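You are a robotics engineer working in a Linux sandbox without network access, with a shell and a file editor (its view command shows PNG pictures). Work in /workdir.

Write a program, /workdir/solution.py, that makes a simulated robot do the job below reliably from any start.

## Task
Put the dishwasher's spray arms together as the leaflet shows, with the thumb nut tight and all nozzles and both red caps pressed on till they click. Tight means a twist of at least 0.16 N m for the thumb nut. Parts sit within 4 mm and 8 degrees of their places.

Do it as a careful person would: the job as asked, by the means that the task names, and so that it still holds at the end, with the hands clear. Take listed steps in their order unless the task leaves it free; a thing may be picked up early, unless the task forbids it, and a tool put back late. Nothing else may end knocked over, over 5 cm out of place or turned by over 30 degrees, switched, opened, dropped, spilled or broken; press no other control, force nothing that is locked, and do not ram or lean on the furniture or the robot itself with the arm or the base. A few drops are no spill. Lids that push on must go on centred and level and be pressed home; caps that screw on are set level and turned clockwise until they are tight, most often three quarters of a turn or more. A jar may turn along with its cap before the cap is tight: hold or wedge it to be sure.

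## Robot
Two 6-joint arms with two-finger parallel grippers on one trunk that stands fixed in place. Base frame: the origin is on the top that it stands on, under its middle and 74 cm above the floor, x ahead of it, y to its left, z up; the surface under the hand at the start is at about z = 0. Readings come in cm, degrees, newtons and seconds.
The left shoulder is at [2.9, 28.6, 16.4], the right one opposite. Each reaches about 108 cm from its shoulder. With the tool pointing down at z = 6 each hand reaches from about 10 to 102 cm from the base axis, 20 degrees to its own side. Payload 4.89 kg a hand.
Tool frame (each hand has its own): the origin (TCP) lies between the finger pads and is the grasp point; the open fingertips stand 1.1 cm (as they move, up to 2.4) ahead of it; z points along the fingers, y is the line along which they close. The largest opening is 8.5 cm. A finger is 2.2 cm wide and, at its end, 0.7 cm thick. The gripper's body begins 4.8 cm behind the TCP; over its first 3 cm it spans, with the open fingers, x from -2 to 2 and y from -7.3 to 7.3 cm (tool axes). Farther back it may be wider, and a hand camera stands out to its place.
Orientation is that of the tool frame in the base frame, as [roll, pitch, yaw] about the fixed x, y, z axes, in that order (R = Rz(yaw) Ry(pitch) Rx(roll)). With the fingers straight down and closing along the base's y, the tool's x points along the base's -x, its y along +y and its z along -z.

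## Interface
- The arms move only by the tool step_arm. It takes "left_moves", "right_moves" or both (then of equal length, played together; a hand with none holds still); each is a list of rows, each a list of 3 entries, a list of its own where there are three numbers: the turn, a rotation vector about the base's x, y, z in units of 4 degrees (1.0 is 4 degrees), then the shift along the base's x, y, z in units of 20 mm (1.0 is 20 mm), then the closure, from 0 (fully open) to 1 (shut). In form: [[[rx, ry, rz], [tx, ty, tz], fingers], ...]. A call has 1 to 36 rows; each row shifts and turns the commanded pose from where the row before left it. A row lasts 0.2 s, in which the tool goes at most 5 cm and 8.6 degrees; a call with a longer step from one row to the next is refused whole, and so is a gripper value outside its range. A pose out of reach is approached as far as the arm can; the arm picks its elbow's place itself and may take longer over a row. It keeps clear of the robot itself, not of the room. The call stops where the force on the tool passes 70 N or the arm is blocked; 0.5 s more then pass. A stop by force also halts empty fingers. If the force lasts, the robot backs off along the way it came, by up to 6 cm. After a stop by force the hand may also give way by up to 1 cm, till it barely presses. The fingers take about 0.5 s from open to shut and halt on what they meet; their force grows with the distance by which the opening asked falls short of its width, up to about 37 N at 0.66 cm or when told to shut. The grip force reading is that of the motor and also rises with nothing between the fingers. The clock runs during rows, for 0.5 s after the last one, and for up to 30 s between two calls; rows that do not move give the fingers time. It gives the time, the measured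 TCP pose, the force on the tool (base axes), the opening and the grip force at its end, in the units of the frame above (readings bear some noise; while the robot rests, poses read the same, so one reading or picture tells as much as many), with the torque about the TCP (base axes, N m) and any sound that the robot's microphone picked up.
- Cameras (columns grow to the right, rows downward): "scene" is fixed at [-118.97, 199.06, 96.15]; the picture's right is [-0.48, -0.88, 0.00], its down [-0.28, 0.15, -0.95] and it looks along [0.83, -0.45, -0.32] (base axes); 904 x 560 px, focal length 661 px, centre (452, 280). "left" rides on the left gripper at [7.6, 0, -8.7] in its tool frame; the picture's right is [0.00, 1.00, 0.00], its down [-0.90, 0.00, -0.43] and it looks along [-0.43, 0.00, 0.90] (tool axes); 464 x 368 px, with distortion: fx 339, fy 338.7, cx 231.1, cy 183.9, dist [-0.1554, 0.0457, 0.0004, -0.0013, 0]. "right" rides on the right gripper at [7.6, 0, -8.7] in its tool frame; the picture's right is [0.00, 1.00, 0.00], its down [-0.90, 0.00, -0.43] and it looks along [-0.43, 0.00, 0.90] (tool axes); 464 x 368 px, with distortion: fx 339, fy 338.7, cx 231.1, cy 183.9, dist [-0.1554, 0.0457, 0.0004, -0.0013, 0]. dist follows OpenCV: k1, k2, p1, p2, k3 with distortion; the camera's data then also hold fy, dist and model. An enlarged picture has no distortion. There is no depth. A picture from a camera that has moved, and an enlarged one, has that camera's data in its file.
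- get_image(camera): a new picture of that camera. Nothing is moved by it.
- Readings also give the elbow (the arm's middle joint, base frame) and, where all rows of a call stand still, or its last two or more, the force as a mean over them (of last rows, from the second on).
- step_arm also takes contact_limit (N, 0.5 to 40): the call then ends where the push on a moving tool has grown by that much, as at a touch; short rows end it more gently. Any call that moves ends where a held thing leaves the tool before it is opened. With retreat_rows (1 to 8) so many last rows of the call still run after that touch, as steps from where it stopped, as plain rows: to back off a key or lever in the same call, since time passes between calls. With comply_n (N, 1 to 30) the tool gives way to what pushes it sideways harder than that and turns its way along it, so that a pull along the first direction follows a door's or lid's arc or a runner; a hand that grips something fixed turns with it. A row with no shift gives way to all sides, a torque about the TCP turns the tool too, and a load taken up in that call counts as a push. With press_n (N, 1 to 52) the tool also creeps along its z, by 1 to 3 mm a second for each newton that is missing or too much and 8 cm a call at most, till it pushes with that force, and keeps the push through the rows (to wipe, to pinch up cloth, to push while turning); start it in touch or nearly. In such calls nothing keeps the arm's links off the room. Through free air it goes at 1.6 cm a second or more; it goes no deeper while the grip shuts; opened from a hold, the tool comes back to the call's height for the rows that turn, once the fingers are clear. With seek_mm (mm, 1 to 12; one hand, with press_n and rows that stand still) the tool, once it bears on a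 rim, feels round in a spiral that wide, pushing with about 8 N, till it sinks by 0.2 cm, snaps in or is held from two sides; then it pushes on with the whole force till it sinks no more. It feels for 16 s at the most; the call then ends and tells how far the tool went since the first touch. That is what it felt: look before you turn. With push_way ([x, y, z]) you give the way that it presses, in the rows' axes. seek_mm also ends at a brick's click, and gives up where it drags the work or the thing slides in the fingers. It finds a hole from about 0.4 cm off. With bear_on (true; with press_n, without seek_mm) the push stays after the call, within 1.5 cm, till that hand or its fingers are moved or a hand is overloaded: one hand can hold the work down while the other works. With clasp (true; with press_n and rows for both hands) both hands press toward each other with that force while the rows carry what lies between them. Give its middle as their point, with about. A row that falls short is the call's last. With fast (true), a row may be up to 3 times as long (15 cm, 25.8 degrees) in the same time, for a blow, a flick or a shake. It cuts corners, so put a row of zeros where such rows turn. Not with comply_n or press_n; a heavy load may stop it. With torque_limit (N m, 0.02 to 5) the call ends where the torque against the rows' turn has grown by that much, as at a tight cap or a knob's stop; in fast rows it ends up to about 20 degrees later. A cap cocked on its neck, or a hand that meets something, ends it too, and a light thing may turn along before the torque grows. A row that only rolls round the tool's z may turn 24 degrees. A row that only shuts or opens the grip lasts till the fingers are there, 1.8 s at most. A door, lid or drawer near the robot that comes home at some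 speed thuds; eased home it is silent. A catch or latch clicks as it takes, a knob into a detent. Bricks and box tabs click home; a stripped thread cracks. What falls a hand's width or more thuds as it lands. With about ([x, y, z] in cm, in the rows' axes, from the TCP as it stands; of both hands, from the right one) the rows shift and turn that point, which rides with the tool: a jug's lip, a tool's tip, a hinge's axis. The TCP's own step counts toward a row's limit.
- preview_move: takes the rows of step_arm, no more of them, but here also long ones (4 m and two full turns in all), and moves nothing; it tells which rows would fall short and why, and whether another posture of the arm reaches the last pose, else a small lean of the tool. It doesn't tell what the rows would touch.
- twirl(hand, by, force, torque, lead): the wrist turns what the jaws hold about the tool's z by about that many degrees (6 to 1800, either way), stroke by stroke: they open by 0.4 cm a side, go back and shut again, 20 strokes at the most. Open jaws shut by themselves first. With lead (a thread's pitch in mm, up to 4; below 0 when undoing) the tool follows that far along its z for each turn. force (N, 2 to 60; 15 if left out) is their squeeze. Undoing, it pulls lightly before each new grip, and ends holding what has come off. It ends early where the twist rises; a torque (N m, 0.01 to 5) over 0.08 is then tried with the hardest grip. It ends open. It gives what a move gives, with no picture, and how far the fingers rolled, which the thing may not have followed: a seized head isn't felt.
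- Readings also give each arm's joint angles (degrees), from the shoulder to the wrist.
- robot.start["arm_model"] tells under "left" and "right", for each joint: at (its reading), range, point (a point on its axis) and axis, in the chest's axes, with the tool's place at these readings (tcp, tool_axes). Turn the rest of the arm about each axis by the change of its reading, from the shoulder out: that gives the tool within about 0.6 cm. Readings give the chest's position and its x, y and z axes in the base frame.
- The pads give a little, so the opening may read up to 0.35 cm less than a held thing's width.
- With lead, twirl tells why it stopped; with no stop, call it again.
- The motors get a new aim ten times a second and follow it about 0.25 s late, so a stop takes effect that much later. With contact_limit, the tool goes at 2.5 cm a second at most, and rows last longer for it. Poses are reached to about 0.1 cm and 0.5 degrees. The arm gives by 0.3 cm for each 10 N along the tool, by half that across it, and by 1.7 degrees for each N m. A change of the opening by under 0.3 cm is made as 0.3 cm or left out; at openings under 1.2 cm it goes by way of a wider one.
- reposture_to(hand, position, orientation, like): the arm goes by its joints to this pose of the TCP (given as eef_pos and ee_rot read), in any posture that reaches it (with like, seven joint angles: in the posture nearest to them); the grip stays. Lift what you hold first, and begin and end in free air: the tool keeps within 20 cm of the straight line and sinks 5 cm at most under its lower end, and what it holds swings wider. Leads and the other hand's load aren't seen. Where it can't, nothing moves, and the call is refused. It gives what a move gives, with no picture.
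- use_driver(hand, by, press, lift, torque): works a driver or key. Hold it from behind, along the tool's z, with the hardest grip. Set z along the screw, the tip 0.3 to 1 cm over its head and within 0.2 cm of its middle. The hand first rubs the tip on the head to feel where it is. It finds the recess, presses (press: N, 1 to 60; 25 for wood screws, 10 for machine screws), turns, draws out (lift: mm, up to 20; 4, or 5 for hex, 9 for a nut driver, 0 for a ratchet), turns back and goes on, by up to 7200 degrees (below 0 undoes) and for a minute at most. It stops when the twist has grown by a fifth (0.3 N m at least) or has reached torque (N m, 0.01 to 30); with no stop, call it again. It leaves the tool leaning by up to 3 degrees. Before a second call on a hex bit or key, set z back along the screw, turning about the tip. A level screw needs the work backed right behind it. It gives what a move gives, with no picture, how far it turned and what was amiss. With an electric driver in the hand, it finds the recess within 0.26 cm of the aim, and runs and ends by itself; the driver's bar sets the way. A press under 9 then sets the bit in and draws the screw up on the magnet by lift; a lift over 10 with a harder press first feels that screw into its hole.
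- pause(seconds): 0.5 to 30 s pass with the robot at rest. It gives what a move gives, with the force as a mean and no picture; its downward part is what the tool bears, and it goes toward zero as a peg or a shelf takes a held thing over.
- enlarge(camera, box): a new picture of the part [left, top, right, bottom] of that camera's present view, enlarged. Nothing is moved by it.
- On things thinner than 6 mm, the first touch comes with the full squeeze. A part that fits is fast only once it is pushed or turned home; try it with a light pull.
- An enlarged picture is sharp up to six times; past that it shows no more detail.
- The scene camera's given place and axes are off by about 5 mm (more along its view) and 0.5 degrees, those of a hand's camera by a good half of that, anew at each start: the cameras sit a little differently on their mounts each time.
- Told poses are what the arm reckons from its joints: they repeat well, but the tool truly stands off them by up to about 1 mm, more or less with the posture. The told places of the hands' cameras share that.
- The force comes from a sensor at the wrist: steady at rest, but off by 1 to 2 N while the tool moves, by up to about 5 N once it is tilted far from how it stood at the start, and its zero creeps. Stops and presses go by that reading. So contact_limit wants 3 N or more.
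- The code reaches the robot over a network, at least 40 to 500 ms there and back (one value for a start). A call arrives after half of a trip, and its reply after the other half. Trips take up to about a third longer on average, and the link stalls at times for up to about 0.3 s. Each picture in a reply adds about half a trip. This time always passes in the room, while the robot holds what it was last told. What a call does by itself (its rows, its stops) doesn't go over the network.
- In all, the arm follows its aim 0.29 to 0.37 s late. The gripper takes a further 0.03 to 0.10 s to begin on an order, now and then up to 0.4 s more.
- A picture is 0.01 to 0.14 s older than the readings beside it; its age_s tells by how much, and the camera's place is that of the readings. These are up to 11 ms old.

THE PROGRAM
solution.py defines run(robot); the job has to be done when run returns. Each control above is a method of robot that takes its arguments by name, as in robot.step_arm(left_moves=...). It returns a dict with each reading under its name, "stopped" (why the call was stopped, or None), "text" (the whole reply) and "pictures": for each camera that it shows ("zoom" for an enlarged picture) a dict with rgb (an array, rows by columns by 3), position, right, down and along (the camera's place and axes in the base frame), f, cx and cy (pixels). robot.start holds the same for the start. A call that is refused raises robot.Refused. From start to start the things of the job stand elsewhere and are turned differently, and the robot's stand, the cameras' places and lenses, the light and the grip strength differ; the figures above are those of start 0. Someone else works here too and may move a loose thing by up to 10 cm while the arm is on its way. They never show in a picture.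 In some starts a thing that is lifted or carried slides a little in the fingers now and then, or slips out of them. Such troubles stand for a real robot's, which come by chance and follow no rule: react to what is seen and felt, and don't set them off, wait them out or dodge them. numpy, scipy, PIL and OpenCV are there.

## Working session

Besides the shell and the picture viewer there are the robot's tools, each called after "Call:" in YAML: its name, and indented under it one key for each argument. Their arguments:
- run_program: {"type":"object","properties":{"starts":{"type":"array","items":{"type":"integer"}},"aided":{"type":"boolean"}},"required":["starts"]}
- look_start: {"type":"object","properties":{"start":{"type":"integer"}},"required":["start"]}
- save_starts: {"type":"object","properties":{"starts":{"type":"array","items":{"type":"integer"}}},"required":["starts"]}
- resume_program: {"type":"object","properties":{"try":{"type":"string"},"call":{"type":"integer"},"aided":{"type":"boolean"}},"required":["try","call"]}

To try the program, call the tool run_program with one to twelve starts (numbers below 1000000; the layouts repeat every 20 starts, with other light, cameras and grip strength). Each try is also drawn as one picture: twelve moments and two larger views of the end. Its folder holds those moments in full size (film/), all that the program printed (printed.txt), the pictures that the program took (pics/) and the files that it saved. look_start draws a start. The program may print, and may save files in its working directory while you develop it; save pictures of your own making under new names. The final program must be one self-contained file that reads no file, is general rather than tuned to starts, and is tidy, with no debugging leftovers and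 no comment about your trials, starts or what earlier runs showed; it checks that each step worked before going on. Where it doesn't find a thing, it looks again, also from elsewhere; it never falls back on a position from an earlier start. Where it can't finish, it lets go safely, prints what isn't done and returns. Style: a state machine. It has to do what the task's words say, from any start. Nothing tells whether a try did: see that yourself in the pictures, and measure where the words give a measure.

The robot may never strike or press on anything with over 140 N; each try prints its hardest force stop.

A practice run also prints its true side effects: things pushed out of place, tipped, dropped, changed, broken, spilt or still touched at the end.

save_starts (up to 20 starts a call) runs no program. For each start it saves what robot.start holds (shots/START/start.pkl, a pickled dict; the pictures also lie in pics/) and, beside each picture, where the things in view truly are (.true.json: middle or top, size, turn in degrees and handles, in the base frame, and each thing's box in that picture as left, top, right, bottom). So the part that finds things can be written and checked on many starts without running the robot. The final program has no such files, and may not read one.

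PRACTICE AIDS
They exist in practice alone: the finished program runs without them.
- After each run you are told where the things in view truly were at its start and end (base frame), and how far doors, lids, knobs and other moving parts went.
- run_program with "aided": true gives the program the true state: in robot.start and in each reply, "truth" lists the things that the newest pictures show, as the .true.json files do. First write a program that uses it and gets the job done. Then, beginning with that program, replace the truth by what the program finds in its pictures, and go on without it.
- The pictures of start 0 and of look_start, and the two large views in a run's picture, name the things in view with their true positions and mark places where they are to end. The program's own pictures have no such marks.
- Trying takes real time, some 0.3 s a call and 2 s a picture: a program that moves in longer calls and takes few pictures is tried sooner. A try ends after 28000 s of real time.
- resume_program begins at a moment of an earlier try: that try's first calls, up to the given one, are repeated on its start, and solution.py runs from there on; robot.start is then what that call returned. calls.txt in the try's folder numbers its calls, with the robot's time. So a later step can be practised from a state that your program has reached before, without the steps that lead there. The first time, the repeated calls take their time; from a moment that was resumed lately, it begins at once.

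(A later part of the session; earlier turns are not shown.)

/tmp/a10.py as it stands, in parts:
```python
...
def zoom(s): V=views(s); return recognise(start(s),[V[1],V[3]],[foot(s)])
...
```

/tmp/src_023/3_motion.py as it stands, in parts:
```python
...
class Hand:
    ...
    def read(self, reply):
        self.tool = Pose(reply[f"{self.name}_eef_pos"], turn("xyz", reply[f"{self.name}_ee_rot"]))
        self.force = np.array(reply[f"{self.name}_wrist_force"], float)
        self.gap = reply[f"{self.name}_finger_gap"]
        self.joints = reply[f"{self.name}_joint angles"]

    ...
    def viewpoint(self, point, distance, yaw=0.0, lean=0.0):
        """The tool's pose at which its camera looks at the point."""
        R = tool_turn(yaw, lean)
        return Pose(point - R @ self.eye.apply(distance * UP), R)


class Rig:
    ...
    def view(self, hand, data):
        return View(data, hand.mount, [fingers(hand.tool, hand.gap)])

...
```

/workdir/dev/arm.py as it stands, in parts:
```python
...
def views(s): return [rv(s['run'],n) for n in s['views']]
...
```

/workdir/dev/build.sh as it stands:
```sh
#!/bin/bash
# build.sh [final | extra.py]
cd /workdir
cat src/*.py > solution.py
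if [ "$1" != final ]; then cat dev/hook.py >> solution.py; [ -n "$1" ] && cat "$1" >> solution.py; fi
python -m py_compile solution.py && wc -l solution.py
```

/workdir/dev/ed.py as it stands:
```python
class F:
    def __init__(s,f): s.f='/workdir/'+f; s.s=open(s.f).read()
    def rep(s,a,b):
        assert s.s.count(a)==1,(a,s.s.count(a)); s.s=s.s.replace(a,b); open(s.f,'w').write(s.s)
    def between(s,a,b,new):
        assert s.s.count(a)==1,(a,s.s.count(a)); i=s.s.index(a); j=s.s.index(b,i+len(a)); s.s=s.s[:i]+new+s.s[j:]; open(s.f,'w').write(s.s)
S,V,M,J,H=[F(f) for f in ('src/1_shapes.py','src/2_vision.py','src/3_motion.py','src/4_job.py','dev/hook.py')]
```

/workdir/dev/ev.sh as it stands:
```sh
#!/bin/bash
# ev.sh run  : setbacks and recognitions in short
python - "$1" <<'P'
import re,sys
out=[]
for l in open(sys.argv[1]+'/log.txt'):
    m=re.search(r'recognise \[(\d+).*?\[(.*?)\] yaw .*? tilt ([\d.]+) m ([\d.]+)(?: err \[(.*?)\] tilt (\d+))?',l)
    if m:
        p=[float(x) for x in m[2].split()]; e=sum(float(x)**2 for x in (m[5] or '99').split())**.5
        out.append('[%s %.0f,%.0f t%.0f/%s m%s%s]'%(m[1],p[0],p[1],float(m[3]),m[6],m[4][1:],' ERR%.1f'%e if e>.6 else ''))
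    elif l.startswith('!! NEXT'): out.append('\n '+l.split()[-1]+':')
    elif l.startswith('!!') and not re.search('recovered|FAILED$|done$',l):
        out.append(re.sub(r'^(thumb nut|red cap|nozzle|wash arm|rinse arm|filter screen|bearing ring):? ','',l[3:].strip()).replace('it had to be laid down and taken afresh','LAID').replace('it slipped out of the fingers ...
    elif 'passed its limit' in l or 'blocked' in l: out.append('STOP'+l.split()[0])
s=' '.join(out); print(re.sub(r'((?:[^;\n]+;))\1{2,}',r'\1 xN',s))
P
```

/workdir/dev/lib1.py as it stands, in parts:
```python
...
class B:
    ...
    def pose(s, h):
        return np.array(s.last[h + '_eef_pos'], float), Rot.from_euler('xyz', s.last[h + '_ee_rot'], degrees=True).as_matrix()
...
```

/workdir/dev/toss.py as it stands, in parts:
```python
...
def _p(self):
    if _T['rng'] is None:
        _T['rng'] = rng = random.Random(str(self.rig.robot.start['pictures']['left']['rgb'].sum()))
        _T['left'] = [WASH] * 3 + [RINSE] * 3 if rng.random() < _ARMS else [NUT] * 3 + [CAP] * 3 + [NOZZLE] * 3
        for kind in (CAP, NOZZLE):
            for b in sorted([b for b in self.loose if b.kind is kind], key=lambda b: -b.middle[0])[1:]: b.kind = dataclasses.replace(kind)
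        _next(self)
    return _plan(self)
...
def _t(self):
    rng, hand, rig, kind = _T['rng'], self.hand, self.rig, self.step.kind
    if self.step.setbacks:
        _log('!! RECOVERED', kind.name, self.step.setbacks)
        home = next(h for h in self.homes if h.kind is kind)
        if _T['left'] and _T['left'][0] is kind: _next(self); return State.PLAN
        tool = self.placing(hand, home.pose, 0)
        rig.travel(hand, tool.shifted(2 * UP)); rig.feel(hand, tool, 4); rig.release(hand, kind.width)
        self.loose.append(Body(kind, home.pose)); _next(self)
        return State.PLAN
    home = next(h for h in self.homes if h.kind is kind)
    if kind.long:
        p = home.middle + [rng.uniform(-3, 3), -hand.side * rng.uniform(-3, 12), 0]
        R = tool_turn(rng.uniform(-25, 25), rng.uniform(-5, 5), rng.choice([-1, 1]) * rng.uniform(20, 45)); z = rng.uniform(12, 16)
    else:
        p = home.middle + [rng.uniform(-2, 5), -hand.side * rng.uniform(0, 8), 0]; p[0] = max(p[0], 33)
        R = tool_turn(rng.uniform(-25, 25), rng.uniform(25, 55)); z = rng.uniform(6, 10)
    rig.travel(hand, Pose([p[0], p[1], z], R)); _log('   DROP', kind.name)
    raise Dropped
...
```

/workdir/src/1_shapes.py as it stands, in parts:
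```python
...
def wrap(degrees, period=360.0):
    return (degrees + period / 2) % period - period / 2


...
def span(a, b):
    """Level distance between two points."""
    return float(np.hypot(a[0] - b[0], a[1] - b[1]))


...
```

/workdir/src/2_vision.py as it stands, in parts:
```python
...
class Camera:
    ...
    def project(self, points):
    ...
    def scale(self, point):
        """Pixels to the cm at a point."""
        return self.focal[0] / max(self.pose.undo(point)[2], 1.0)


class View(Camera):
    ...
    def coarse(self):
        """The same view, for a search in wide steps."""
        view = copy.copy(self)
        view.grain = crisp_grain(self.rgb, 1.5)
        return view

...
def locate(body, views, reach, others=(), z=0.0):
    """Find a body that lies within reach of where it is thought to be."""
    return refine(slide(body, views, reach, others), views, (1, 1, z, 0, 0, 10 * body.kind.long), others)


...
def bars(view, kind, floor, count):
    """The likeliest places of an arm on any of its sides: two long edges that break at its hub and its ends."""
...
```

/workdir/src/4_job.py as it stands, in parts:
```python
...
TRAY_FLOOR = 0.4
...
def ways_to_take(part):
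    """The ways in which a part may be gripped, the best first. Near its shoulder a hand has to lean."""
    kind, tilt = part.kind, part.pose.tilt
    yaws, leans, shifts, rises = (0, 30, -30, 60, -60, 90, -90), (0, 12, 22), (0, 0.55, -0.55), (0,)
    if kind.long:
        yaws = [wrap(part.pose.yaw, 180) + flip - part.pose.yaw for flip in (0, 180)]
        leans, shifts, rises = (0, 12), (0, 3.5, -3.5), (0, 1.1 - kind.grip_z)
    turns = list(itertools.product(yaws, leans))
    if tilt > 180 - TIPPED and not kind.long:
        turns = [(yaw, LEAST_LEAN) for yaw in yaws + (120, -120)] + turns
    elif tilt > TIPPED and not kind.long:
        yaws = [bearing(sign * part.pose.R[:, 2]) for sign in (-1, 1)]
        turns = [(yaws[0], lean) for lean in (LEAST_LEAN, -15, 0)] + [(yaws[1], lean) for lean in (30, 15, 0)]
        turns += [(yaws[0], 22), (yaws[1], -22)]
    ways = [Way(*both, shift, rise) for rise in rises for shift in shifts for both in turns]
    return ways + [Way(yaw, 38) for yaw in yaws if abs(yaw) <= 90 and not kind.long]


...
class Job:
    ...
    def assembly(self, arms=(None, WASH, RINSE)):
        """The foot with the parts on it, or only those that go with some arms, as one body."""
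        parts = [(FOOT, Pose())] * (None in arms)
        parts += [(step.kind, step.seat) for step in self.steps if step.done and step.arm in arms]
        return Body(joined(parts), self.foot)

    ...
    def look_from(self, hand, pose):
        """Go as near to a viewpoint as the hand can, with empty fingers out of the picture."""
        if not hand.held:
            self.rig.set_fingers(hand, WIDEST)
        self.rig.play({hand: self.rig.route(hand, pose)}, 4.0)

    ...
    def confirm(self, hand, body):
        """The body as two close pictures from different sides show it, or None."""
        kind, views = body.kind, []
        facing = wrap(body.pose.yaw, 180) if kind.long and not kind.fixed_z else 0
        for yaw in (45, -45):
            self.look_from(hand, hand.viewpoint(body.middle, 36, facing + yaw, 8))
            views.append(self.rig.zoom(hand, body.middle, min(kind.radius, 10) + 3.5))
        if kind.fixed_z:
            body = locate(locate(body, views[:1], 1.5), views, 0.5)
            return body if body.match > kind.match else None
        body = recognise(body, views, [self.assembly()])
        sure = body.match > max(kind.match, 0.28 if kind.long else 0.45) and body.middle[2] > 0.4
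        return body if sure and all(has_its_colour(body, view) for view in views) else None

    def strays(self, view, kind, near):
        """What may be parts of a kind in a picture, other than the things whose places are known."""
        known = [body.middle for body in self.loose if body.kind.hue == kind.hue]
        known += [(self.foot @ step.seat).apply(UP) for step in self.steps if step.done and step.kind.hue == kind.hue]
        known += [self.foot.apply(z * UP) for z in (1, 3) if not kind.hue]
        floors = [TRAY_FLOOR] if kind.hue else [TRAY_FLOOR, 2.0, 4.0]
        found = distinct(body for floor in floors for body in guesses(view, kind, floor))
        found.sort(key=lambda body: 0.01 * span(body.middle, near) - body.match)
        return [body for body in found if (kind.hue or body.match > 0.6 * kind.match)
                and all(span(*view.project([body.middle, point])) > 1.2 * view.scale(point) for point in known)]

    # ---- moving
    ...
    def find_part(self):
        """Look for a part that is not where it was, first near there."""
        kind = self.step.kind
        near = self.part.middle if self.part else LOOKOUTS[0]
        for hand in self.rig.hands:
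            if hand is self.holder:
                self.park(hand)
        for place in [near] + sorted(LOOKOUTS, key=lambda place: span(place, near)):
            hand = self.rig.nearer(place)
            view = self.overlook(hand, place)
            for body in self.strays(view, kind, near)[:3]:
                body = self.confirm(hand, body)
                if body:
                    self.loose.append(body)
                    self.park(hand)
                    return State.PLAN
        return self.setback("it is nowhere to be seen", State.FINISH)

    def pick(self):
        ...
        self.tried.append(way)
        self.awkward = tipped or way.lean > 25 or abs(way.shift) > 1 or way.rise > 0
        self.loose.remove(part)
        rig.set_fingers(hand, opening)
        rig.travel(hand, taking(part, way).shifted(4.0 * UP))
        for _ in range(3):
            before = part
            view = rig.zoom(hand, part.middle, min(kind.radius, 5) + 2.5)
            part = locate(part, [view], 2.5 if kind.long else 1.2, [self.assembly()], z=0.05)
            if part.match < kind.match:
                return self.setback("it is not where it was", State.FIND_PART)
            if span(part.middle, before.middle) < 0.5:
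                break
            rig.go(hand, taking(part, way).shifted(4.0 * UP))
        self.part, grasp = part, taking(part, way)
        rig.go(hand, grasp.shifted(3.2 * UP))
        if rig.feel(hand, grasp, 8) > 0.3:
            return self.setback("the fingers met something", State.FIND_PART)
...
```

```bash
cd /workdir; cat > /tmp/e2.py <<'E'
exec(open('/workdir/dev/ed.py').read())
J.rep("""        kind, views = body.kind, []
        facing = wrap(body.pose.yaw, 180) if kind.long and not kind.fixed_z else 0
        for yaw in (45, -45):
            self.look_from(hand, hand.viewpoint(body.middle, 36, facing + yaw, 8))
            views.append(self.rig.zoom(hand, body.middle, min(kind.radius, 10) + 3.5))
""","""        kind, views = body.kind, []
        arm = kind.long and not kind.fixed_z
        for yaw in (45, -45):
            self.look_from(hand, hand.viewpoint(body.middle, 36, yaw + arm * wrap(body.pose.yaw, 180), 8))
            views.append(self.rig.zoom(hand, body.middle, 6.5 if arm else kind.radius + 3.5))
""")
J.rep("max(kind.match, 0.28 if kind.long else 0.45)","(0.4 if arm else max(kind.match, 0.45))")
J.rep("""        found.sort(key=lambda body: 0.01 * span(body.middle, near) - body.match)
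        return [body for body in found if (kind.hue or body.match > 0.6 * kind.match)
                and all(span(*view.project([body.middle, point])) > 1.2 * view.scale(point) for point in known)]
""","""        found = [body for body in found if kind.hue or body.match > 0.6 * kind.match]
        found.sort(key=lambda body: 0.01 * span(body.middle, near) - body.match)
        if kind.long:
            found[1:1] = bars(view, kind, TRAY_FLOOR, 4)
        return [body for body in found
                if all(span(*view.project([body.middle, point])) > 1.2 * view.scale(point) for point in known)]
""")
J.rep("self.strays(view, kind, near)[:3]","self.strays(view, kind, near)[:5 if kind.long else 3]")
J.rep("""            part = locate(part, [view], 2.5 if kind.long else 1.2, [self.assembly()], z=0.05)
""","""            view, reach = (view.coarse(), 2.5) if kind.long else (view, 1.2)
            part = locate(part, [view], reach, [self.assembly()], z=0.05)
""")
J.rep("""        leans, shifts, rises = (0, 12), (0, 3.5, -3.5), (0, 1.1 - kind.grip_z)
""","""        leans, shifts, rises = (0, 12), (3, -3, 0) if tilt > 120 else (0, 3, -3), (0, 1.1 - kind.grip_z)
""")
E
python /tmp/e2.py; sed -i 's/^_ARMS = .*/_ARMS = 1.0/; s/\[WASH\] \* 3 + \[RINSE\] \* 3/[RINSE] * 4 + [WASH] * 3/' dev/toss.py; dev/build.sh dev/toss.py; awk 'length>120' src/*.py
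```

```text
1891 solution.py
```

Call:
run_program:
  starts: [1,2,3,4,5,6,7,8,9,16]
  aided: true

```text
start 1: the program ran to its end; ended at 367 s after 171 calls; force stops 0; side effects: none; picture: runs/025_start1/film.png
truly, at the start (base frame, cm): spindle foot middle [35.6, -15.9, 4.6], turned -175.0 degrees; filter screen middle [38.9, 30.8, 1.1], turned -93.0 degrees; bearing ring middle [28.1, 33.8, 0.9], turned -93.0 degrees; wash arm middle [31.4, 19.2, 1.7], turned -3.0 degrees; rinse arm middle [32.5, -36.5, 1.7], turned -90.0 degrees; wash arm leaflet middle [59.5, -10.0, 13.3], turned -90.0 degrees; red staff t-shirt middle [13.8, -73.7, 4.4], its own corners (two of the hem, then the upper outer ends) [[12.9, -64.3, 0.5], [15.7, -74.7, 0.2], [0.8, -65.6, 1.2], [19.7, -66.7, 0.1]], the middle of its top edge [10.5, -84.8, 0.5], 12% lying open
truly, at the end (base frame, cm): spindle foot middle [35.6, -15.9, 4.6], turned -175.0 degrees; filter screen middle [38.9, 31.0, 1.1], turned -93.0 degrees; bearing ring middle [28.1, 33.8, 0.9], turned -93.0 degrees; wash arm middle [31.4, 19.2, 1.7], turned 177.0 degrees; rinse arm middle [35.1, -23.7, 1.9], turned -74.0 degrees; thumb nut middle [42.5, -48.1, 1.2], turned 0.0 degrees; rinse nozzle middle [28.2, -44.0, 1.3], turned 0.0 degrees; rinse nozzle middle [28.2, -51.5, 1.3], turned 0.0 degrees; rinse nozzle middle [34.4, -44.0, 1.3], turned 0.0 degrees; rinse nozzle middle [34.4, -51.5, 1.3], turned 0.0 degrees; flushing cap middle [21.1, 34.6, 1.1], turned -3.0 degrees; flushing cap middle [20.8, 27.7, 1.1], turned -3.0 degrees; right wash arm tray middle [32.5, -44.5, 0.7], turned -90.0 degrees; left wash arm tray middle [31.7, 26.7, 0.7], turned -93.0 degrees; wash arm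 leaflet middle [59.5, -10.0, 13.3], turned -90.0 degrees; red staff t-shirt middle [13.8, -73.7, 4.4], its own corners (two of the hem, then the upper outer ends) [[12.9, -64.3, 0.5], [15.7, -74.7, 0.2], [0.8, -65.6, 1.2], [19.7, -66.7, 0.1]], the middle of its top edge [10.5, -84.8, 0.5], 12% lying open
FAILED rinse arm
The spray arms are together.

start 2: the program ran to its end; ended at 429 s after 196 calls; force stops 0; side effects: none; picture: runs/025_start2/film.png
truly, at the start (base frame, cm): spindle foot middle [27.5, -15.4, 4.6], turned 162.0 degrees; filter screen middle [44.3, 35.4, 1.1], turned -91.0 degrees; wash arm middle [37.0, 23.5, 1.7], turned -1.0 degrees; rinse arm middle [37.5, -31.5, 1.7], turned -90.0 degrees; thumb nut middle [47.5, -43.0, 1.2], turned 0.0 degrees; rinse nozzle middle [39.4, -39.0, 1.3], turned 0.0 degrees; rinse nozzle middle [39.4, -46.5, 1.3], turned 0.0 degrees; wash arm leaflet middle [64.5, -5.0, 13.3], turned -90.0 degrees; right wash arm tray middle [37.5, -39.5, 0.7], turned -90.0 degrees; left wash arm tray middle [37.2, 31.0, 0.7], turned -91.0 degrees
truly, at the end (base frame, cm): spindle foot middle [27.5, -15.4, 4.6], turned 162.0 degrees; filter screen middle [44.3, 35.4, 1.1], turned -91.0 degrees; bearing ring middle [33.4, 38.1, 0.9], turned -91.0 degrees; wash arm middle [37.0, 23.5, 1.7], turned -1.0 degrees; rinse arm middle [36.5, -35.0, 1.7], turned 111.0 degrees; thumb nut middle [47.6, -43.7, 1.2], turned 0.0 degrees; rinse nozzle middle [33.3, -39.7, 1.3], turned 0.0 degrees; rinse nozzle middle [39.9, -39.5, 1.3], turned 1.0 degrees; flushing cap middle [26.4, 38.8, 1.1], turned -1.0 degrees; flushing cap middle [26.2, 31.8, 1.1], turned -1.0 degrees; right wash arm tray middle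 [37.6, -40.1, 0.7], turned -90.0 degrees; left wash arm tray middle [37.2, 31.0, 0.7], turned -91.0 degrees; right sauce pump tray middle [29.7, -47.3, -23.9], turned -90.0 degrees; left sauce pump tray middle [29.7, -19.1, -23.9], turned -90.0 degrees; wash arm leaflet middle [64.5, -5.0, 13.3], turned -90.0 degrees; red staff t-shirt middle [18.8, -68.7, 4.4], its own corners (two of the hem, then the upper outer ends) [[17.9, -59.3, 0.5], [20.7, -69.7, 0.2], [5.8, -60.6, 1.2], [24.7, -61.7, 0.1]], the middle of its top edge [15.5, -79.8, 0.5], 12% lying open
FAILED rinse arm
Not done: rinse arm

start 3: the program ran to its end; ended at 670 s after 283 calls; force stops 0; side effects: arms rinse was dropped, not set down; arms wash was dropped, not set down; picture: runs/025_start3/film.png
truly, at the start (base frame, cm): spindle foot middle [21.5, -3.4, 4.6], turned -20.0 degrees; filter screen middle [40.7, 32.4, 1.1], turned -92.0 degrees; bearing ring middle [29.8, 35.3, 0.9], turned -92.0 degrees; wash arm middle [33.3, 20.7, 1.7], turned -2.0 degrees; rinse arm middle [32.5, -36.5, 1.7], turned -90.0 degrees; thumb nut middle [42.5, -48.0, 1.2], turned 0.0 degrees; flushing cap middle [22.9, 36.1, 1.1], turned -2.0 degrees; flushing cap middle [22.6, 29.1, 1.1], turned -2.0 degrees; wash arm leaflet middle [57.9, -8.6, 13.3], turned -92.0 degrees; red staff t-shirt middle [13.8, -73.7, 4.4], its own corners (two of the hem, then the upper outer ends) [[12.9, -64.3, 0.5], [15.7, -74.7, 0.2], [0.8, -65.6, 1.2], [19.7, -66.7, 0.1]], the middle of its top edge [10.5, -84.8, 0.5], 12% lying open; left wash arm tray middle [33.6, 28.2, 0.7], turned -92.0 degrees
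truly, at the end (base frame, cm): spindle foot middle [21.5, -3.4, 4.6], turned -20.0 degrees; filter screen middle [40.7, 32.4, 1.1], turned -92.0 degrees; bearing ring middle [29.8, 35.3, 0.9], turned -92.0 degrees; wash arm middle [33.3, 20.7, 1.7], turned -2.0 degrees; rinse arm middle [32.5, -36.6, 1.7], turned -90.0 degrees; thumb nut middle [42.5, -47.9, 1.2], turned 0.0 degrees; rinse nozzle middle [28.2, -44.0, 1.3], turned 0.0 degrees; rinse nozzle middle [28.2, -51.5, 1.3], turned 0.0 degrees; rinse nozzle middle [34.4, -44.0, 1.3], turned 0.0 degrees; rinse nozzle middle [34.4, -51.5, 1.3], turned 0.0 degrees; flushing cap middle [22.9, 36.1, 1.1], turned -2.0 degrees; flushing cap middle [22.6, 29.1, 1.1], turned -2.0 degrees; right wash arm tray middle [32.5, -44.4, 0.7], turned -90.0 degrees; left wash arm tray middle [33.6, 28.2, 0.7], turned -92.0 degrees; wash arm leaflet middle [57.9, -8.6, 13.3], turned -92.0 degrees; red staff t-shirt middle [13.8, -73.7, 4.4], its own corners (two of the hem, then the upper outer ends) [[12.9, -64.3, 0.5], [15.7, -74.7, 0.2], [0.8, -65.6, 1.2], [19.7, -66.7, 0.1]], the middle of its top edge [10.5, -84.8, 0.5], 12% lying open
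truly, parts that move: calculator plus key slides from 0 (shut) to 4 (open) mm: -0 at the start, -0 to -0 on the way, -0 at the end; calculator equals key slides from 0 (shut) to 4 (open) mm: -0 at the start, -0 to -0 on the way, -0 at the end; calculator minus key slides from 0 (shut) to 4 (open) mm: -0 at the start, -0 to -0 on the way, -0 at the end
The spray arms are together.

start 4: the program ran to its end; ended at 720 s after 283 calls; force stops 0; side effects: none; picture: runs/025_start4/film.png
truly, at the start (base frame, cm): filter screen middle [40.3, 40.3, 1.1], turned -93.0 degrees; wash arm middle [32.7, 28.7, 1.7], turned -3.0 degrees; rinse arm middle [32.5, -26.5, 1.7], turned -90.0 degrees; thumb nut middle [42.5, -38.0, 1.2], turned 0.0 degrees; wash arm leaflet middle [59.5, 0.0, 13.3], turned -90.0 degrees; right wash arm tray middle [32.5, -34.5, 0.7], turned -90.0 degrees; left wash arm tray middle [33.1, 36.1, 0.7], turned -93.0 degrees
truly, at the end (base frame, cm): spindle foot middle [25.2, 8.2, 4.6], turned 120.0 degrees; filter screen middle [40.3, 40.3, 1.1], turned -93.0 degrees; bearing ring middle [29.4, 43.3, 0.9], turned -93.0 degrees; wash arm middle [32.6, 28.7, 1.7], turned 177.0 degrees; rinse arm middle [32.6, -26.5, 1.7], turned 89.0 degrees; thumb nut middle [42.7, -38.2, 1.2], turned 0.0 degrees; rinse nozzle middle [28.4, -34.3, 1.3], turned 0.0 degrees; rinse nozzle middle [28.4, -41.8, 1.3], turned 0.0 degrees; rinse nozzle middle [34.6, -34.3, 1.3], turned 0.0 degrees; rinse nozzle middle [34.6, -41.8, 1.3], turned 0.0 degrees; flushing cap middle [22.4, 44.2, 1.1], turned -3.0 degrees; flushing cap middle [22.1, 37.2, 1.1], turned -3.0 degrees; left wash arm tray middle [33.1, 36.2, 0.7], turned -93.0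 degrees; right wash arm tray middle [32.7, -34.6, 0.7], turned -90.0 degrees; red staff t-shirt middle [13.8, -63.7, 4.4], its own corners (two of the hem, then the upper outer ends) [[12.9, -54.3, 0.5], [15.7, -64.7, 0.2], [0.8, -55.6, 1.2], [19.7, -56.7, 0.1]], the middle of its top edge [10.5, -74.8, 0.5], 12% lying open
The spray arms are together.

start 5: the program ran to its end; ended at 506 s after 228 calls; force stops 0; side effects: none; picture: runs/025_start5/film.png
truly, at the start (base frame, cm): filter screen middle [47.9, 39.2, 1.1], turned -78.0 degrees; bearing ring middle [36.6, 39.4, 0.9], turned -78.0 degrees; wash arm middle [43.5, 26.0, 1.7], turned 12.0 degrees; rinse arm middle [37.5, -31.5, 1.7], turned -90.0 degrees; thumb nut middle [47.5, -43.0, 1.2], turned 0.0 degrees; flushing cap middle [31.1, 31.6, 1.1], turned 12.0 degrees; wash arm leaflet middle [64.5, -5.0, 13.3], turned -90.0 degrees; right wash arm tray middle [37.5, -39.5, 0.7], turned -90.0 degrees; left wash arm tray middle [42.0, 33.3, 0.7], turned -78.0 degrees
truly, at the end (base frame, cm): spindle foot middle [28.1, -4.8, 4.6], turned 101.0 degrees; filter screen middle [47.9, 39.2, 1.1], turned -78.0 degrees; bearing ring middle [36.6, 39.4, 0.9], turned -78.0 degrees; wash arm middle [43.4, 26.0, 1.7], turned -168.0 degrees; rinse arm middle [41.0, -22.5, 1.6], turned -118.0 degrees; thumb nut middle [47.5, -42.7, 1.2], turned 0.0 degrees; rinse nozzle middle [26.9, -38.8, 1.3], turned 0.0 degrees; rinse nozzle middle [27.0, -46.3, 1.3], turned 0.0 degrees; rinse nozzle middle [33.1, -38.7, 1.3], turned 0.0 degrees; rinse nozzle middle [33.2, -46.2, 1.3], turned 0.0 degrees; rinse nozzle middle [39.3, -38.7, 1.3], turned 0.0 degrees; rinse nozzle middle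 [39.4, -46.2, 1.3], turned 0.0 degrees; flushing cap middle [29.7, 38.5, 1.1], turned 12.0 degrees; flushing cap middle [31.1, 31.6, 1.1], turned 12.0 degrees; right wash arm tray middle [37.5, -39.2, 0.7], turned -90.0 degrees; left wash arm tray middle [42.0, 33.3, 0.7], turned -78.0 degrees
FAILED rinse arm
The spray arms are together.

start 6: the program ran to its end; ended at 729 s after 315 calls; force stops 0; side effects: none; picture: runs/025_start6/film.png
truly, at the start (base frame, cm): spindle foot middle [29.9, 0.7, 4.6], turned 5.0 degrees; filter screen middle [46.4, 40.4, 1.1], turned -93.0 degrees; wash arm middle [38.7, 28.8, 1.7], turned -3.0 degrees; rinse arm middle [37.5, -26.5, 1.7], turned -90.0 degrees; thumb nut middle [47.5, -38.0, 1.2], turned 0.0 degrees; rinse nozzle middle [39.4, -34.0, 1.3], turned 0.0 degrees; rinse nozzle middle [39.4, -41.5, 1.3], turned 0.0 degrees; wash arm leaflet middle [64.5, 0.0, 13.3], turned -90.0 degrees; left wash arm tray middle [39.1, 36.2, 0.7], turned -93.0 degrees; right wash arm tray middle [37.5, -34.5, 0.7], turned -90.0 degrees
truly, at the end (base frame, cm): spindle foot middle [29.9, 0.7, 4.6], turned 5.0 degrees; filter screen middle [46.4, 39.7, 1.1], turned -93.0 degrees; bearing ring middle [35.5, 42.8, 0.9], turned -93.0 degrees; wash arm middle [38.7, 28.8, 1.7], turned -3.0 degrees; rinse arm middle [37.4, -26.5, 1.7], turned 90.0 degrees; thumb nut middle [47.1, -39.0, 1.2], turned 6.0 degrees; rinse nozzle middle [26.9, -33.7, 1.3], turned -1.0 degrees; rinse nozzle middle [26.9, -41.2, 1.3], turned 0.0 degrees; rinse nozzle middle [32.9, -34.7, 1.3], turned 3.0 degrees; rinse nozzle middle [33.1, -41.2, 1.3], turned 0.0 degrees; rinse nozzle middle [37.4, -41.9, 1.3], turned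 -53.0 degrees; rinse nozzle middle [39.3, -41.2, 1.3], turned 0.0 degrees; flushing cap middle [28.5, 43.6, 1.1], turned -3.0 degrees; flushing cap middle [28.2, 36.6, 1.1], turned -3.0 degrees; left wash arm tray middle [39.1, 35.8, 0.7], turned -93.0 degrees; right wash arm tray middle [37.5, -33.9, 0.7], turned -90.0 degrees
The spray arms are together.

start 7: the program ran to its end; ended at 756 s after 299 calls; force stops 0; side effects: none; picture: runs/025_start7/film.png
truly, at the start (base frame, cm): spindle foot middle [36.7, 2.0, 4.6], turned 40.0 degrees; filter screen middle [47.1, 36.4, 1.1], turned -92.0 degrees; bearing ring middle [36.2, 39.3, 0.9], turned -92.0 degrees; wash arm middle [39.6, 24.7, 1.7], turned -2.0 degrees; rinse arm middle [37.5, -31.5, 1.7], turned -90.0 degrees; thumb nut middle [47.5, -43.0, 1.2], turned 0.0 degrees; rinse nozzle middle [39.4, -39.0, 1.3], turned 0.0 degrees; rinse nozzle middle [39.4, -46.5, 1.3], turned 0.0 degrees; wash arm leaflet middle [64.5, -5.0, 13.3], turned -90.0 degrees; left wash arm tray middle [39.9, 32.2, 0.7], turned -92.0 degrees; right wash arm tray middle [37.5, -39.5, 0.7], turned -90.0 degrees
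truly, at the end (base frame, cm): spindle foot middle [36.7, 2.0, 4.6], turned 40.0 degrees; filter screen middle [46.8, 35.9, 1.1], turned -91.0 degrees; bearing ring middle [35.9, 38.3, 0.9], turned -91.0 degrees; wash arm middle [39.6, 24.7, 1.7], turned -2.0 degrees; rinse arm middle [38.7, -30.7, 2.2], turned -115.0 degrees; thumb nut middle [48.4, -42.9, 1.2], turned 3.0 degrees; rinse nozzle middle [27.7, -39.8, 1.3], turned 3.0 degrees; rinse nozzle middle [29.6, -48.4, 1.1], turned 48.0 degrees; rinse nozzle middle [33.5, -39.6, 1.3], turned 4.0 degrees; rinse nozzle middle [34.4, -47.1, 1.3], turned 4.0 degrees; rinse nozzle middle [40.0, -38.9, 1.3], turned 4.0 degrees; rinse nozzle middle [40.5, -46.8, 1.3], turned 3.0 degrees; flushing cap middle [28.9, 38.9, 1.1], turned -1.0 degrees; flushing cap middle [28.4, 34.6, 1.1], turned -37.0 degrees; right wash arm tray middle [38.1, -39.8, 0.7], turned -87.0 degrees; left wash arm tray middle [39.8, 31.5, 0.7], turned -91.0 degrees
FAILED rinse arm
The spray arms are together.

start 8: the program ran to its end; ended at 573 s after 233 calls; force stops 0; side effects: none; picture: runs/025_start8/film.png
truly, at the start (base frame, cm): spindle foot middle [26.8, -12.8, 4.6], turned -155.0 degrees; filter screen middle [45.7, 36.0, 1.1], turned -94.0 degrees; wash arm middle [37.9, 24.6, 1.7], turned -4.0 degrees; rinse arm middle [37.5, -31.5, 1.7], turned -90.0 degrees; thumb nut middle [47.5, -43.0, 1.2], turned 0.0 degrees; rinse nozzle middle [39.4, -39.0, 1.3], turned 0.0 degrees; rinse nozzle middle [39.4, -46.5, 1.3], turned 0.0 degrees; wash arm leaflet middle [64.5, -5.0, 13.3], turned -90.0 degrees; right wash arm tray middle [37.5, -39.5, 0.7], turned -90.0 degrees; left wash arm tray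 middle [38.4, 32.0, 0.7], turned -94.0 degrees
truly, at the end (base frame, cm): spindle foot middle [26.8, -12.8, 4.6], turned -155.0 degrees; filter screen middle [45.7, 36.0, 1.1], turned -94.0 degrees; bearing ring middle [35.0, 39.3, 0.9], turned -94.0 degrees; wash arm middle [37.9, 24.6, 1.7], turned 176.0 degrees; rinse arm middle [37.5, -31.6, 1.7], turned 90.0 degrees; thumb nut middle [47.6, -43.0, 1.2], turned 0.0 degrees; rinse nozzle middle [30.8, -47.4, 1.3], turned -102.0 degrees; rinse nozzle middle [27.1, -46.5, 1.3], turned 0.0 degrees; rinse nozzle middle [36.6, -43.9, 1.3], turned -61.0 degrees; rinse nozzle middle [33.3, -46.5, 1.3], turned 0.0 degrees; rinse nozzle middle [39.6, -39.3, 1.3], turned -4.0 degrees; rinse nozzle middle [39.5, -46.5, 1.3], turned 0.0 degrees; flushing cap middle [28.0, 40.3, 1.1], turned -4.0 degrees; flushing cap middle [27.5, 33.3, 1.1], turned -4.0 degrees; right wash arm tray middle [37.7, -39.5, 0.7], turned -90.0 degrees; left wash arm tray middle [38.4, 32.0, 0.7], turned -94.0 degrees
The spray arms are together.

start 9: the program ran to its end; ended at 408 s after 176 calls; force stops 0; side effects: none; picture: runs/025_start9/film.png
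truly, at the start (base frame, cm): spindle foot middle [26.9, 2.1, 4.6], turned 11.0 degrees; filter screen middle [46.7, 39.0, 1.1], turned -86.0 degrees; wash arm middle [40.6, 26.5, 1.7], turned 4.0 degrees; rinse arm middle [37.5, -31.5, 1.7], turned -90.0 degrees; thumb nut middle [47.5, -43.0, 1.2], turned 0.0 degrees; rinse nozzle middle [39.4, -39.0, 1.3], turned 0.0 degrees; rinse nozzle middle [39.4, -46.5, 1.3], turned 0.0 degrees; wash arm leaflet middle [62.9, -3.6, 13.3], turned -89.0 degrees; left wash arm tray middle [40.0, 34.0, 0.7], turned -86.0 degrees; right wash arm tray middle [37.5, -39.5, 0.7], turned -90.0 degrees
truly, at the end (base frame, cm): spindle foot middle [26.9, 2.1, 4.6], turned 11.0 degrees; filter screen middle [46.7, 39.0, 1.1], turned -86.0 degrees; bearing ring middle [35.6, 40.7, 0.9], turned -86.0 degrees; wash arm middle [43.0, 16.1, 1.3], turned 18.0 degrees; rinse arm middle [37.5, -31.5, 1.7], turned -90.0 degrees; thumb nut middle [47.8, -43.7, 1.2], turned 0.0 degrees; rinse nozzle middle [27.3, -39.6, 1.3], turned 0.0 degrees; rinse nozzle middle [27.3, -47.1, 1.3], turned 0.0 degrees; rinse nozzle middle [33.5, -39.7, 1.3], turned 0.0 degrees; rinse nozzle middle [33.4, -47.1, 1.3], turned 0.0 degrees; rinse nozzle middle [39.6, -40.2, 1.3], turned -3.0 degrees; rinse nozzle middle [39.6, -47.2, 1.3], turned 0.0 degrees; flushing cap middle [28.5, 40.7, 1.1], turned 4.0 degrees; flushing cap middle [29.0, 33.7, 1.1], turned 4.0 degrees; right wash arm tray middle [37.7, -40.1, 0.7], turned -90.0 degrees; left wash arm tray middle [40.0, 34.0, 0.7], turned -86.0 degrees
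FAILED wash arm
The spray arms are together.

start 16: the program ran to its end; ended at 423 s after 171 calls; force stops 0; side effects: none; picture: runs/025_start16/film.png
truly, at the start (base frame, cm): spindle foot middle [28.7, 5.0, 4.6], turned 88.0 degrees; filter screen middle [44.1, 34.1, 1.1], turned -90.0 degrees; bearing ring middle [33.1, 36.7, 0.9], turned -90.0 degrees; wash arm middle [37.0, 22.2, 1.7], turned 0.0 degrees; rinse arm middle [37.5, -31.5, 1.7], turned -90.0 degrees; thumb nut middle [47.5, -43.0, 1.2], turned 0.0 degrees; rinse nozzle middle [27.0, -39.0, 1.3], turned 0.0 degrees; rinse nozzle middle [33.2, -39.0, 1.3], turned 0.0 degrees; rinse nozzle middle [39.4, -46.5, 1.3], turned 0.0 degrees; flushing cap middle [26.1, 37.2, 1.1], turned 0.0 degrees; flushing cap middle [26.1, 30.2, 1.1], turned 0.0 degrees; wash arm leaflet middle [64.5, -5.0, 13.3], turned -90.0 degrees; right wash arm tray middle [37.5, -39.5, 0.7], turned -90.0 degrees; left wash arm tray middle [37.1, 29.7, 0.7], turned -90.0 degrees
truly, at the end (base frame, cm): spindle foot middle [28.7, 5.0, 4.6], turned 88.0 degrees; filter screen middle [44.2, 34.8, 1.1], turned -90.0 degrees; bearing ring middle [33.2, 37.4, 0.9], turned -90.0 degrees; wash arm middle [35.9, 15.7, 2.0], turned 0.0 degrees; rinse arm middle [37.5, -31.6, 1.7], turned 90.0 degrees; thumb nut middle [47.5, -43.0, 1.2], turned 0.0 degrees; rinse nozzle middle [27.5, -41.1, 1.3], turned 3.0 degrees; rinse nozzle middle [27.0, -46.5, 1.3], turned 0.0 degrees; rinse nozzle middle [33.2, -39.0, 1.3], turned 0.0 degrees; rinse nozzle middle [33.2, -46.5, 1.3], turned 0.0 degrees; rinse nozzle middle [39.4, -39.0, 1.3], turned 0.0 degrees; rinse nozzle middle [39.4, -46.5, 1.3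], turned 0.0 degrees; flushing cap middle [26.2, 37.8, 1.1], turned 0.0 degrees; flushing cap middle [26.2, 30.9, 1.1], turned 0.0 degrees; right wash arm tray middle [37.5, -39.5, 0.7], turned -90.0 degrees; left wash arm tray middle [37.2, 30.3, 0.7], turned -90.0 degrees
FAILED wash arm
The spray arms are together.
```

```bash
cd /workdir; for s in 1 2 3 4 5 6 7 8 9 16; do echo "--- $s"; dev/ev.sh runs/025_start$s | sed 's/RECOVERED/REC/g; s/ arm//g'; done
```

```text
--- 1

: slip; [32 34,-35 t15/16 m.67] REC rinse 1; 
: slip; row 11 steps farther than a row can; nothing moved; row 11 steps farther than a row can; nothing moved; row 11 steps farther than a row can; nothing moved; row 11 steps farther than a row can; nothing moved; row 11 steps farther than a row can; nothing moved; row 11 steps farther than a row can; nothing moved; row 11 steps farther than a row can; nothing moved; FAILED rinse; 
: slip; [65 29,17 t179/179 m.68] LAID; [85 32,19 t136/136 m.54] LAID; [105 32,18 t90/90 m.69] LAID; [125 31,18 t0/0 m.61] REC wash 4; 
: slip; [141 31,2 t0/0 m.59] REC wash 1; 
: slip; [157 32,9 t0/0 m.54] REC wash 1; The sprays are together.;
--- 2

: slip; [36 36,-29 t0/0 m.69] REC rinse 1; 
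: slip; [52 38,-37 t90/90 m.51] LAID; [72 37,-30 t0/0 m.70] REC rinse 2; 
: slip; [88 37,-35 t0/0 m.68] slip; [104 37,-35 t0/0 m.68] slip; [120 37,-35 t0/0 m.65] slip; [136 37,-35 t0/0 m.69] slip; [152 37,-35 t0/0 m.68] slip; [168 36,-35 t0/0 m.68] slip; [184 37,-35 t0/0 m.66] slip; FAILED rinse; Not done: rinse;
--- 3

: slip; [32 37,-56 t97/90 m.09 ERR24.6] [36 31,-33 t89/90 m.56] LAID; [56 32,-35 t0/0 m.65] REC rinse 2; 
: slip; [72 24,-56 t143/90 m.30 ERR23.9] [76 33,-34 t90/90 m.51] LAID; [96 32,-35 t0/0 m.67] REC rinse 2; 
: slip; [112 35,-44 t145/90 m.15 ERR24.1] [116 44,-32 t144/90 m.33 ERR22.6] [120 28,-12 t148/90 m.32 ERR10.7] [124 14,-40 t144/90 m.16 ERR21.3] [128 33,-7 t13/90 m.08 ERR16.4] [134 24,-22 t90/90 m.61] LAID; [154 33,-35 t0/0 m.67] REC rinse 2; 
: slip; [170 33,-36 t0/0 m.63] REC rinse 1; 
: slip; [197 34,7 t91/90 m.62] LAID; [217 33,20 t0/0 m.68] REC wash 2; 
: slip; [233 33,24 t91/90 m.62] LAID; [253 33,20 t0/0 m.53] REC wash 2; 
: slip; [269 31,20 t6/6 m.65] REC wash 1; The sprays are together.;
--- 4

: slip; [32 31,-24 t15/16 m.73] REC rinse 1; 
: slip; [48 34,-27 t0/0 m.70] REC rinse 1; 
: slip; [68 33,-17 t146/146 m.80] LAID; [88 33,-26 t91/90 m.59] LAID; [108 33,-25 t0/0 m.71] REC rinse 3; 
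: slip; [124 31,-19 t34/34 m.74] REC rinse 1; 
: slip; [150 33,29 t0/0 m.57] REC wash 1; 
: slip; [166 49,-3 t85/88 m.24 ERR34.0] [170 11,48 t87/88 m.25 ERR29.9] [174 30,26 t89/88 m.62] slip; [189 26,17 t0/0 m.50] LAID; [211 33,29 t0/0 m.57] REC wash 3; 
: slip; [227 47,1 t88/90 m.14 ERR24.0] [231 10,51 t94/90 m.30 ERR39.9] [235 34,14 t97/90 m.20 ERR6.0] [239 54,4 t87/90 m.20 ERR28.1] [245 30,-4 t90/90 m.09 ERR19.3] [249 29,16 t91/90 m.57] LAID; [269 33,28 t0/0 m.49] REC wash 2; The sprays are together.;
--- 5

: slip; [34 36,-23 t90/90 m.55] LAID; [54 37,-30 t0/0 m.63] slip; [69 37,-31 t0/0 m.66] REC rinse 3; 
: slip; [85 37,-23 t15/15 m.64] REC rinse 1; 
: slip; row 11 steps farther than a row can; nothing moved; row 11 steps farther than a row can; nothing moved; row 11 steps farther than a row can; nothing moved; row 11 steps farther than a row can; nothing moved; row 11 steps farther than a row can; nothing moved; row 11 steps farther than a row can; nothing moved; row 11 steps farther than a row can; nothing moved; FAILED rinse; 
: slip; [118 42,29 t0/0 m.68] REC wash 1; 
: slip; [134 44,23 t15/16 m.74] REC wash 1; 
: slip; [150 40,7 t180/180 m.66] LAID; [170 24,-11 t14/136 m.13 ERR42.4] [174 43,26 t136/136 m.55] LAID; [194 44,25 t90/90 m.73] LAID; [214 43,26 t0/0 m.66] REC wash 4; The sprays are together.;
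--- 6

: slip; [32 39,-16 t17/17 m.62] REC rinse 1; 
: slip; [48 34,-14 t147/146 m.63] LAID; [68 37,-26 t92/90 m.43 ERR0.6] slip; [83 37,-25 t0/0 m.55] REC rinse 3; 
: slip; [99 38,-16 t26/25 m.62] REC rinse 1; 
: slip; [115 36,-33 t147/146 m.52] LAID; [135 37,-27 t146/146 m.56] LAID; [155 37,-27 t146/146 m.46] LAID; [175 37,-25 t92/90 m.49] LAID; [195 37,-25 t1/0 m.61] slip; [210 37,-25 t0/0 m.55] REC rinse 6; 
: slip; [237 40,18 t0/0 m.67] REC wash 1; 
: slip; [253 38,21 t14/14 m.80] REC wash 1; 
: slip; [269 38,21 t0/0 m.66] met something; [281 38,21 t0/0 m.69] LAID; [301 39,29 t0/0 m.62] REC wash 3; The sprays are together.;
--- 7

: slip; [32 36,-24 t145/146 m.61] LAID; [52 37,-31 t91/90 m.56] LAID; [72 37,-30 t0/0 m.63] slip; [87 37,-28 t0/0 m.64] did not close on it; [101 37,-28 t0/0 m.62] LAID; [121 37,-32 t0/0 m.63] REC rinse 6; 
: slip; [137 34,-32 t16/17 m.64] REC rinse 1; 
: slip; row 10 steps farther than a row can; nothing moved; row 10 steps farther than a row can; nothing moved; row 10 steps farther than a row can; nothing moved; row 10 steps farther than a row can; nothing moved; row 10 steps farther than a row can; nothing moved; row 10 steps farther than a row can; nothing moved; row 10 steps farther than a row can; nothing moved; FAILED rinse; 
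: slip; [170 36,12 t0/0 m.74] REC wash 1; 
: slip; [186 36,16 t180/180 m.66] LAID; [206 40,25 t136/136 m.60 ERR0.6] LAID; [226 40,24 t90/90 m.74] LAID; [246 40,25 t0/0 m.64] REC wash 4; 
: slip; [262 41,29 t0/0 m.70] LAID; [285 40,25 t0/0 m.61] REC wash 2; The sprays are together.;
--- 8

: slip; [32 39,-21 t90/90 m.60] LAID; [52 38,-30 t0/0 m.66] REC rinse 2; 
: slip; [68 36,-29 t17/17 m.75] REC rinse 1; 
: slip; [84 39,-37 t91/90 m.53] slip; [100 39,-37 t91/90 m.48] LAID; [121 38,-31 t0/0 m.61] REC rinse 3; 
: slip; [137 40,-36 t0/0 m.65] REC rinse 1; 
: slip; [163 54,20 t90/90 m.24 ERR17.4] [167 38,23 t91/90 m.59] LAID; [187 38,25 t0/0 m.62] REC wash 2; 
: slip; [203 40,27 t0/0 m.60] REC wash 1; 
: slip; [219 41,12 t0/0 m.61] REC wash 1; The sprays are together.;
--- 9

: slip; [32 36,-31 t0/0 m.64] REC rinse 1; 
: slip; [48 36,-29 t14/14 m.69] REC rinse 1; 
: slip; [64 35,-29 t17/16 m.57] REC rinse 1; 
: slip; [80 35,-38 t142/142 m.57] slip; [95 35,-37 t142/142 m.60] LAID; [115 38,-31 t91/90 m.49] it is not where it was; [125 34,-34 t92/90 m.48] LAID; [145 38,-30 t0/0 m.61] REC rinse 5; 
: slip; row 10 steps farther than a row can; nothing moved; row 10 steps farther than a row can; nothing moved; row 10 steps farther than a row can; nothing moved; row 10 steps farther than a row can; nothing moved; row 10 steps farther than a row can; nothing moved; row 10 steps farther than a row can; nothing moved; row 10 steps farther than a row can; nothing moved; FAILED wash; The sprays are together.;
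--- 16

: slip; [32 44,-49 t12/90 m.13 ERR22.7] [36 37,-28 t91/90 m.57] LAID; [56 37,-30 t0/0 m.62] REC rinse 2; 
: slip; [72 37,-35 t0/0 m.65] REC rinse 1; 
: slip; [88 35,-19 t26/26 m.58] REC rinse 1; 
: slip; [104 39,-29 t90/90 m.61] LAID; [124 37,-30 t0/0 m.58] REC rinse 2; 
: slip; [151 38,20 t0/0 m.70] REC wash 1; 
: slip; row 10 steps farther than a row can; nothing moved; row 10 steps farther than a row can; nothing moved; row 10 steps farther than a row can; nothing moved; row 10 steps farther than a row can; nothing moved; row 10 steps farther than a row can; nothing moved; row 10 steps farther than a row can; nothing moved; row 10 steps farther than a row can; nothing moved; FAILED wash; The sprays are together.;
```

```bash
cd /workdir; awk '/recognise \[88/{f=1} f{print; n++} n>18{exit}' runs/025_start2/log.txt | cut -c1-230; echo; awk '/recognise \[54/{f=1} f{print; n++} n>14{exit}' runs/025_start5/log.txt | cut -c1-230;  echo; awk '/recognise \[72/{f=1} f{print; n++} n>14{exit}' runs/025_start7/log.txt | cut -c1-230
```

```text
    recognise [88, 90] rinse arm [ 36.52 -35.18   1.28] yaw 19.9 tilt 0.0 m 0.68 err [-0.08  0.02 -0.42] tilt 0
  #91 209.4  r [ 38.06 -41.94  24.04] [ 0.2  0.  -0.1] F[0.1 0.2 0.3] g8.53  
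== PICK rinse arm right call 91 t 209.4 cpu 67
  #92 preview right hand would fall short: row 6, 7, 8, 9 (row 6: joint 6 at its end (1 is at the shoulder); short by 0.3 cm and 11.0 degrees; another posture of th
  #94 212.1  r [ 39.72 -33.92   7.6 ] [19.7 12.1 -0.1] F[0.3 0.1 0.4] g4.73  
    fit [95] rinse arm [ 36.53 -35.23   0.51] yaw 19.9 tilt 0.0 moved [0.01 0.04 0.02] m 0.78 err [-0.07 -0.03 -0.39] tilt 0
  #96 213.7  r [ 39.71 -34.01   6.86] [19.7 12.1 -0.1] F[0.6 0.5 0.5] g4.73  
  #97 216.2  r [ 39.73 -34.     3.63] [20.2 12.1 -0.1] F[-0.1  0.1  0.4] g4.73 {'contact_limit': 8} 
  #98 217.3  r [ 39.75 -34.01   3.76] [20.2 12.  -0.1] F[-0.7  0.6  4.2] g1.39  
  #99 218.3  r [ 39.72 -34.01   7.4 ] [20.2 12.  -0.1] F[ 0.5  0.2 -0.5] g0.00  ['stopped in row 3 (right hand): the held thing left the tool; the commanded pose is now the measured one']
!! rinse arm it slipped out of the fingers
== LET_GO rinse arm right call 99 t 218.3 cpu 67
  #100 219.7  r [ 39.73 -34.01   7.39] [20.2 12.1 -0.1] F[ 0.3 -0.1 -0.3] g4.35  
== FIND_PART rinse arm right call 100 t 219.7 cpu 67
  #101 222.8  r [ 42.86 -34.17  32.8 ] [ 0.3 25.4  0.1] F[-0.2 -0.4 -0.6] g8.53  
    strays 102 rinse arm [([36.5, -35.3, 1.2], np.float64(0.45)), ([44.2, -55.7, 1.2], 0.0), ([36.5, -35.0, 1.2], 0.0), ([24.8, -52.2, 1.2], 0.0), ([35.6, -24.2, 1.2], 0.0)] TRUE [([36.6, -35.2, 1.7], 0)]
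  #103 232.2  r [ 34.86 -39.48  25.82] [65.3  8.2  0.1] F[0.1 0.1 0.7] g8.53  
  #105 235.7  r [ 32.42 -33.68  25.76] [-24.8   8.   -0.2] F[ 0.5 -0.8 -0.4] g8.53  
    recognise [104, 106] rinse arm [ 36.52 -35.11   1.3 ] yaw 20.3 tilt 0.0 m 0.68 err [-0.08  0.09 -0.4 ] tilt 0

    recognise [54, 56] rinse arm [ 37.3  -30.31   1.52] yaw -179.9 tilt 0.0 m 0.63 err [ 0.    0.09 -0.18] tilt 0
  #57 132.0  r [ 37.94 -41.95  24.04] [-0.1  0.  -0.1] F[ 0.3 -0.1  0.6] g8.53  
== PICK rinse arm right call 57 t 132.0 cpu 37
  #59 134.7  r [ 37.18 -30.27   7.7 ] [-0.1  0.  -0.1] F[-0.3 -0.1  0.2] g4.73  
    fit [60] rinse arm [ 37.14 -30.3    0.71] yaw -179.9 tilt 0.0 moved [ 0.02  0.01 -0.01] m 0.67 err [-0.16  0.1  -0.19] tilt 0
  #61 136.3  r [ 37.09 -30.33   6.87] [-0.1  0.  -0.1] F[ 0.3 -0.1  0.1] g4.73  
  #62 138.7  r [ 37.08 -30.33   3.69] [ 0.4  0.1 -0.1] F[0.1 0.3 0.4] g4.73 {'contact_limit': 8} 
  #63 140.5  r [ 37.07 -30.33   3.69] [ 0.4  0.1 -0.1] F[0.7 0.3 0.2] g3.19  
  #64 142.1  r [ 37.04 -30.31  11.3 ] [ 0.4 -0.3 -0.1] F[ 0.   0.5 -0.1] g0.00  ['stopped in row 5 (right hand): the held thing left the tool; the commanded pose is now the measured one']
!! rinse arm it slipped out of the fingers
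== LET_GO rinse arm right call 64 t 142.1 cpu 37
  #65 143.5  r [ 37.04 -30.31  11.29] [ 0.4 -0.2 -0.1] F[ 0.   0.6 -0.2] g4.29  
== FIND_PART rinse arm right call 65 t 143.5 cpu 37
  #66 146.5  r [ 40.32 -30.42  32.78] [ 0.1 25.5  0.1] F[ 0.   0.2 -1.4] g8.53  
    strays 67 rinse arm [([37.2, -30.8, 1.2], np.float64(0.42)), ([24.3, -51.9, 1.2], 0.0), ([37.3, -29.7, 1.2], 0.0), ([56.5, -51.1, 1.2], 0.0), ([18.5, -56.6, 1.2], 0.0)] TRUE [([37.3, -30.5, 1.7], 0)]

    recognise [72, 74] rinse arm [ 37.33 -30.15   1.27] yaw 0.9 tilt 0.0 m 0.63 err [ 0.03 -0.05 -0.43] tilt 0
  #75 195.5  r [ 37.87 -41.95  23.99] [ 0.2 -0.1  0.2] F[0.5 0.3 0.4] g8.52  
== PICK rinse arm right call 75 t 195.5 cpu 51
  #77 198.8  r [ 37.25 -30.17   7.41] [ 1.1  0.  -0.1] F[0.4 0.2 0.3] g4.71  
    fit [78] rinse arm [ 37.38 -30.17   0.41] yaw 0.8 tilt 0.0 moved [ 0.05 -0.01 -0.06] m 0.65 err [ 0.08 -0.07 -0.49] tilt 0
  #79 201.0  r [ 37.34 -30.21   6.6 ] [ 1.1  0.  -0.1] F[ 0.3 -0.8  0.1] g4.71  
  #80 203.9  r [ 37.35 -30.2    3.4 ] [ 1.1  0.  -0.1] F[ 0.7 -0.2  0. ] g4.71 {'contact_limit': 8} 
  #81 205.9  r [ 37.36 -30.2    3.41] [ 1.1  0.  -0.1] F[-0.3 -0.3  3.5] g3.21  
  #82 208.2  r [ 37.34 -30.18  14.01] [ 1.1 -0.2 -0.1] F[ 0.5  0.  -0.3] g0.72  ['stopped in row 7 (right hand): the held thing left the tool; the commanded pose is now the measured one']
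!! rinse arm it slipped out of the fingers
== LET_GO rinse arm right call 82 t 208.2 cpu 52
  #83 209.6  r [ 37.34 -30.18  14.  ] [ 1.1 -0.3 -0.1] F[-0.1 -0.1 -0.6] g4.35  
== FIND_PART rinse arm right call 83 t 209.6 cpu 52
  #84 212.6  r [ 40.48 -30.3   32.81] [-0.  25.6 -0.2] F[ 0.5  0.1 -1.2] g8.52  
    strays 85 rinse arm [([37.1, -28.5, 1.2], np.float64(0.46)), ([37.2, -28.5, 1.2], 0.0), ([53.8, -27.2, 1.2], 0.0), ([37.4, -48.3, 1.2], 0.0), ([26.3, -55.2, 1.2], 0.0)] TRUE [([37.2, -28.3, 1.7], 0)]
```

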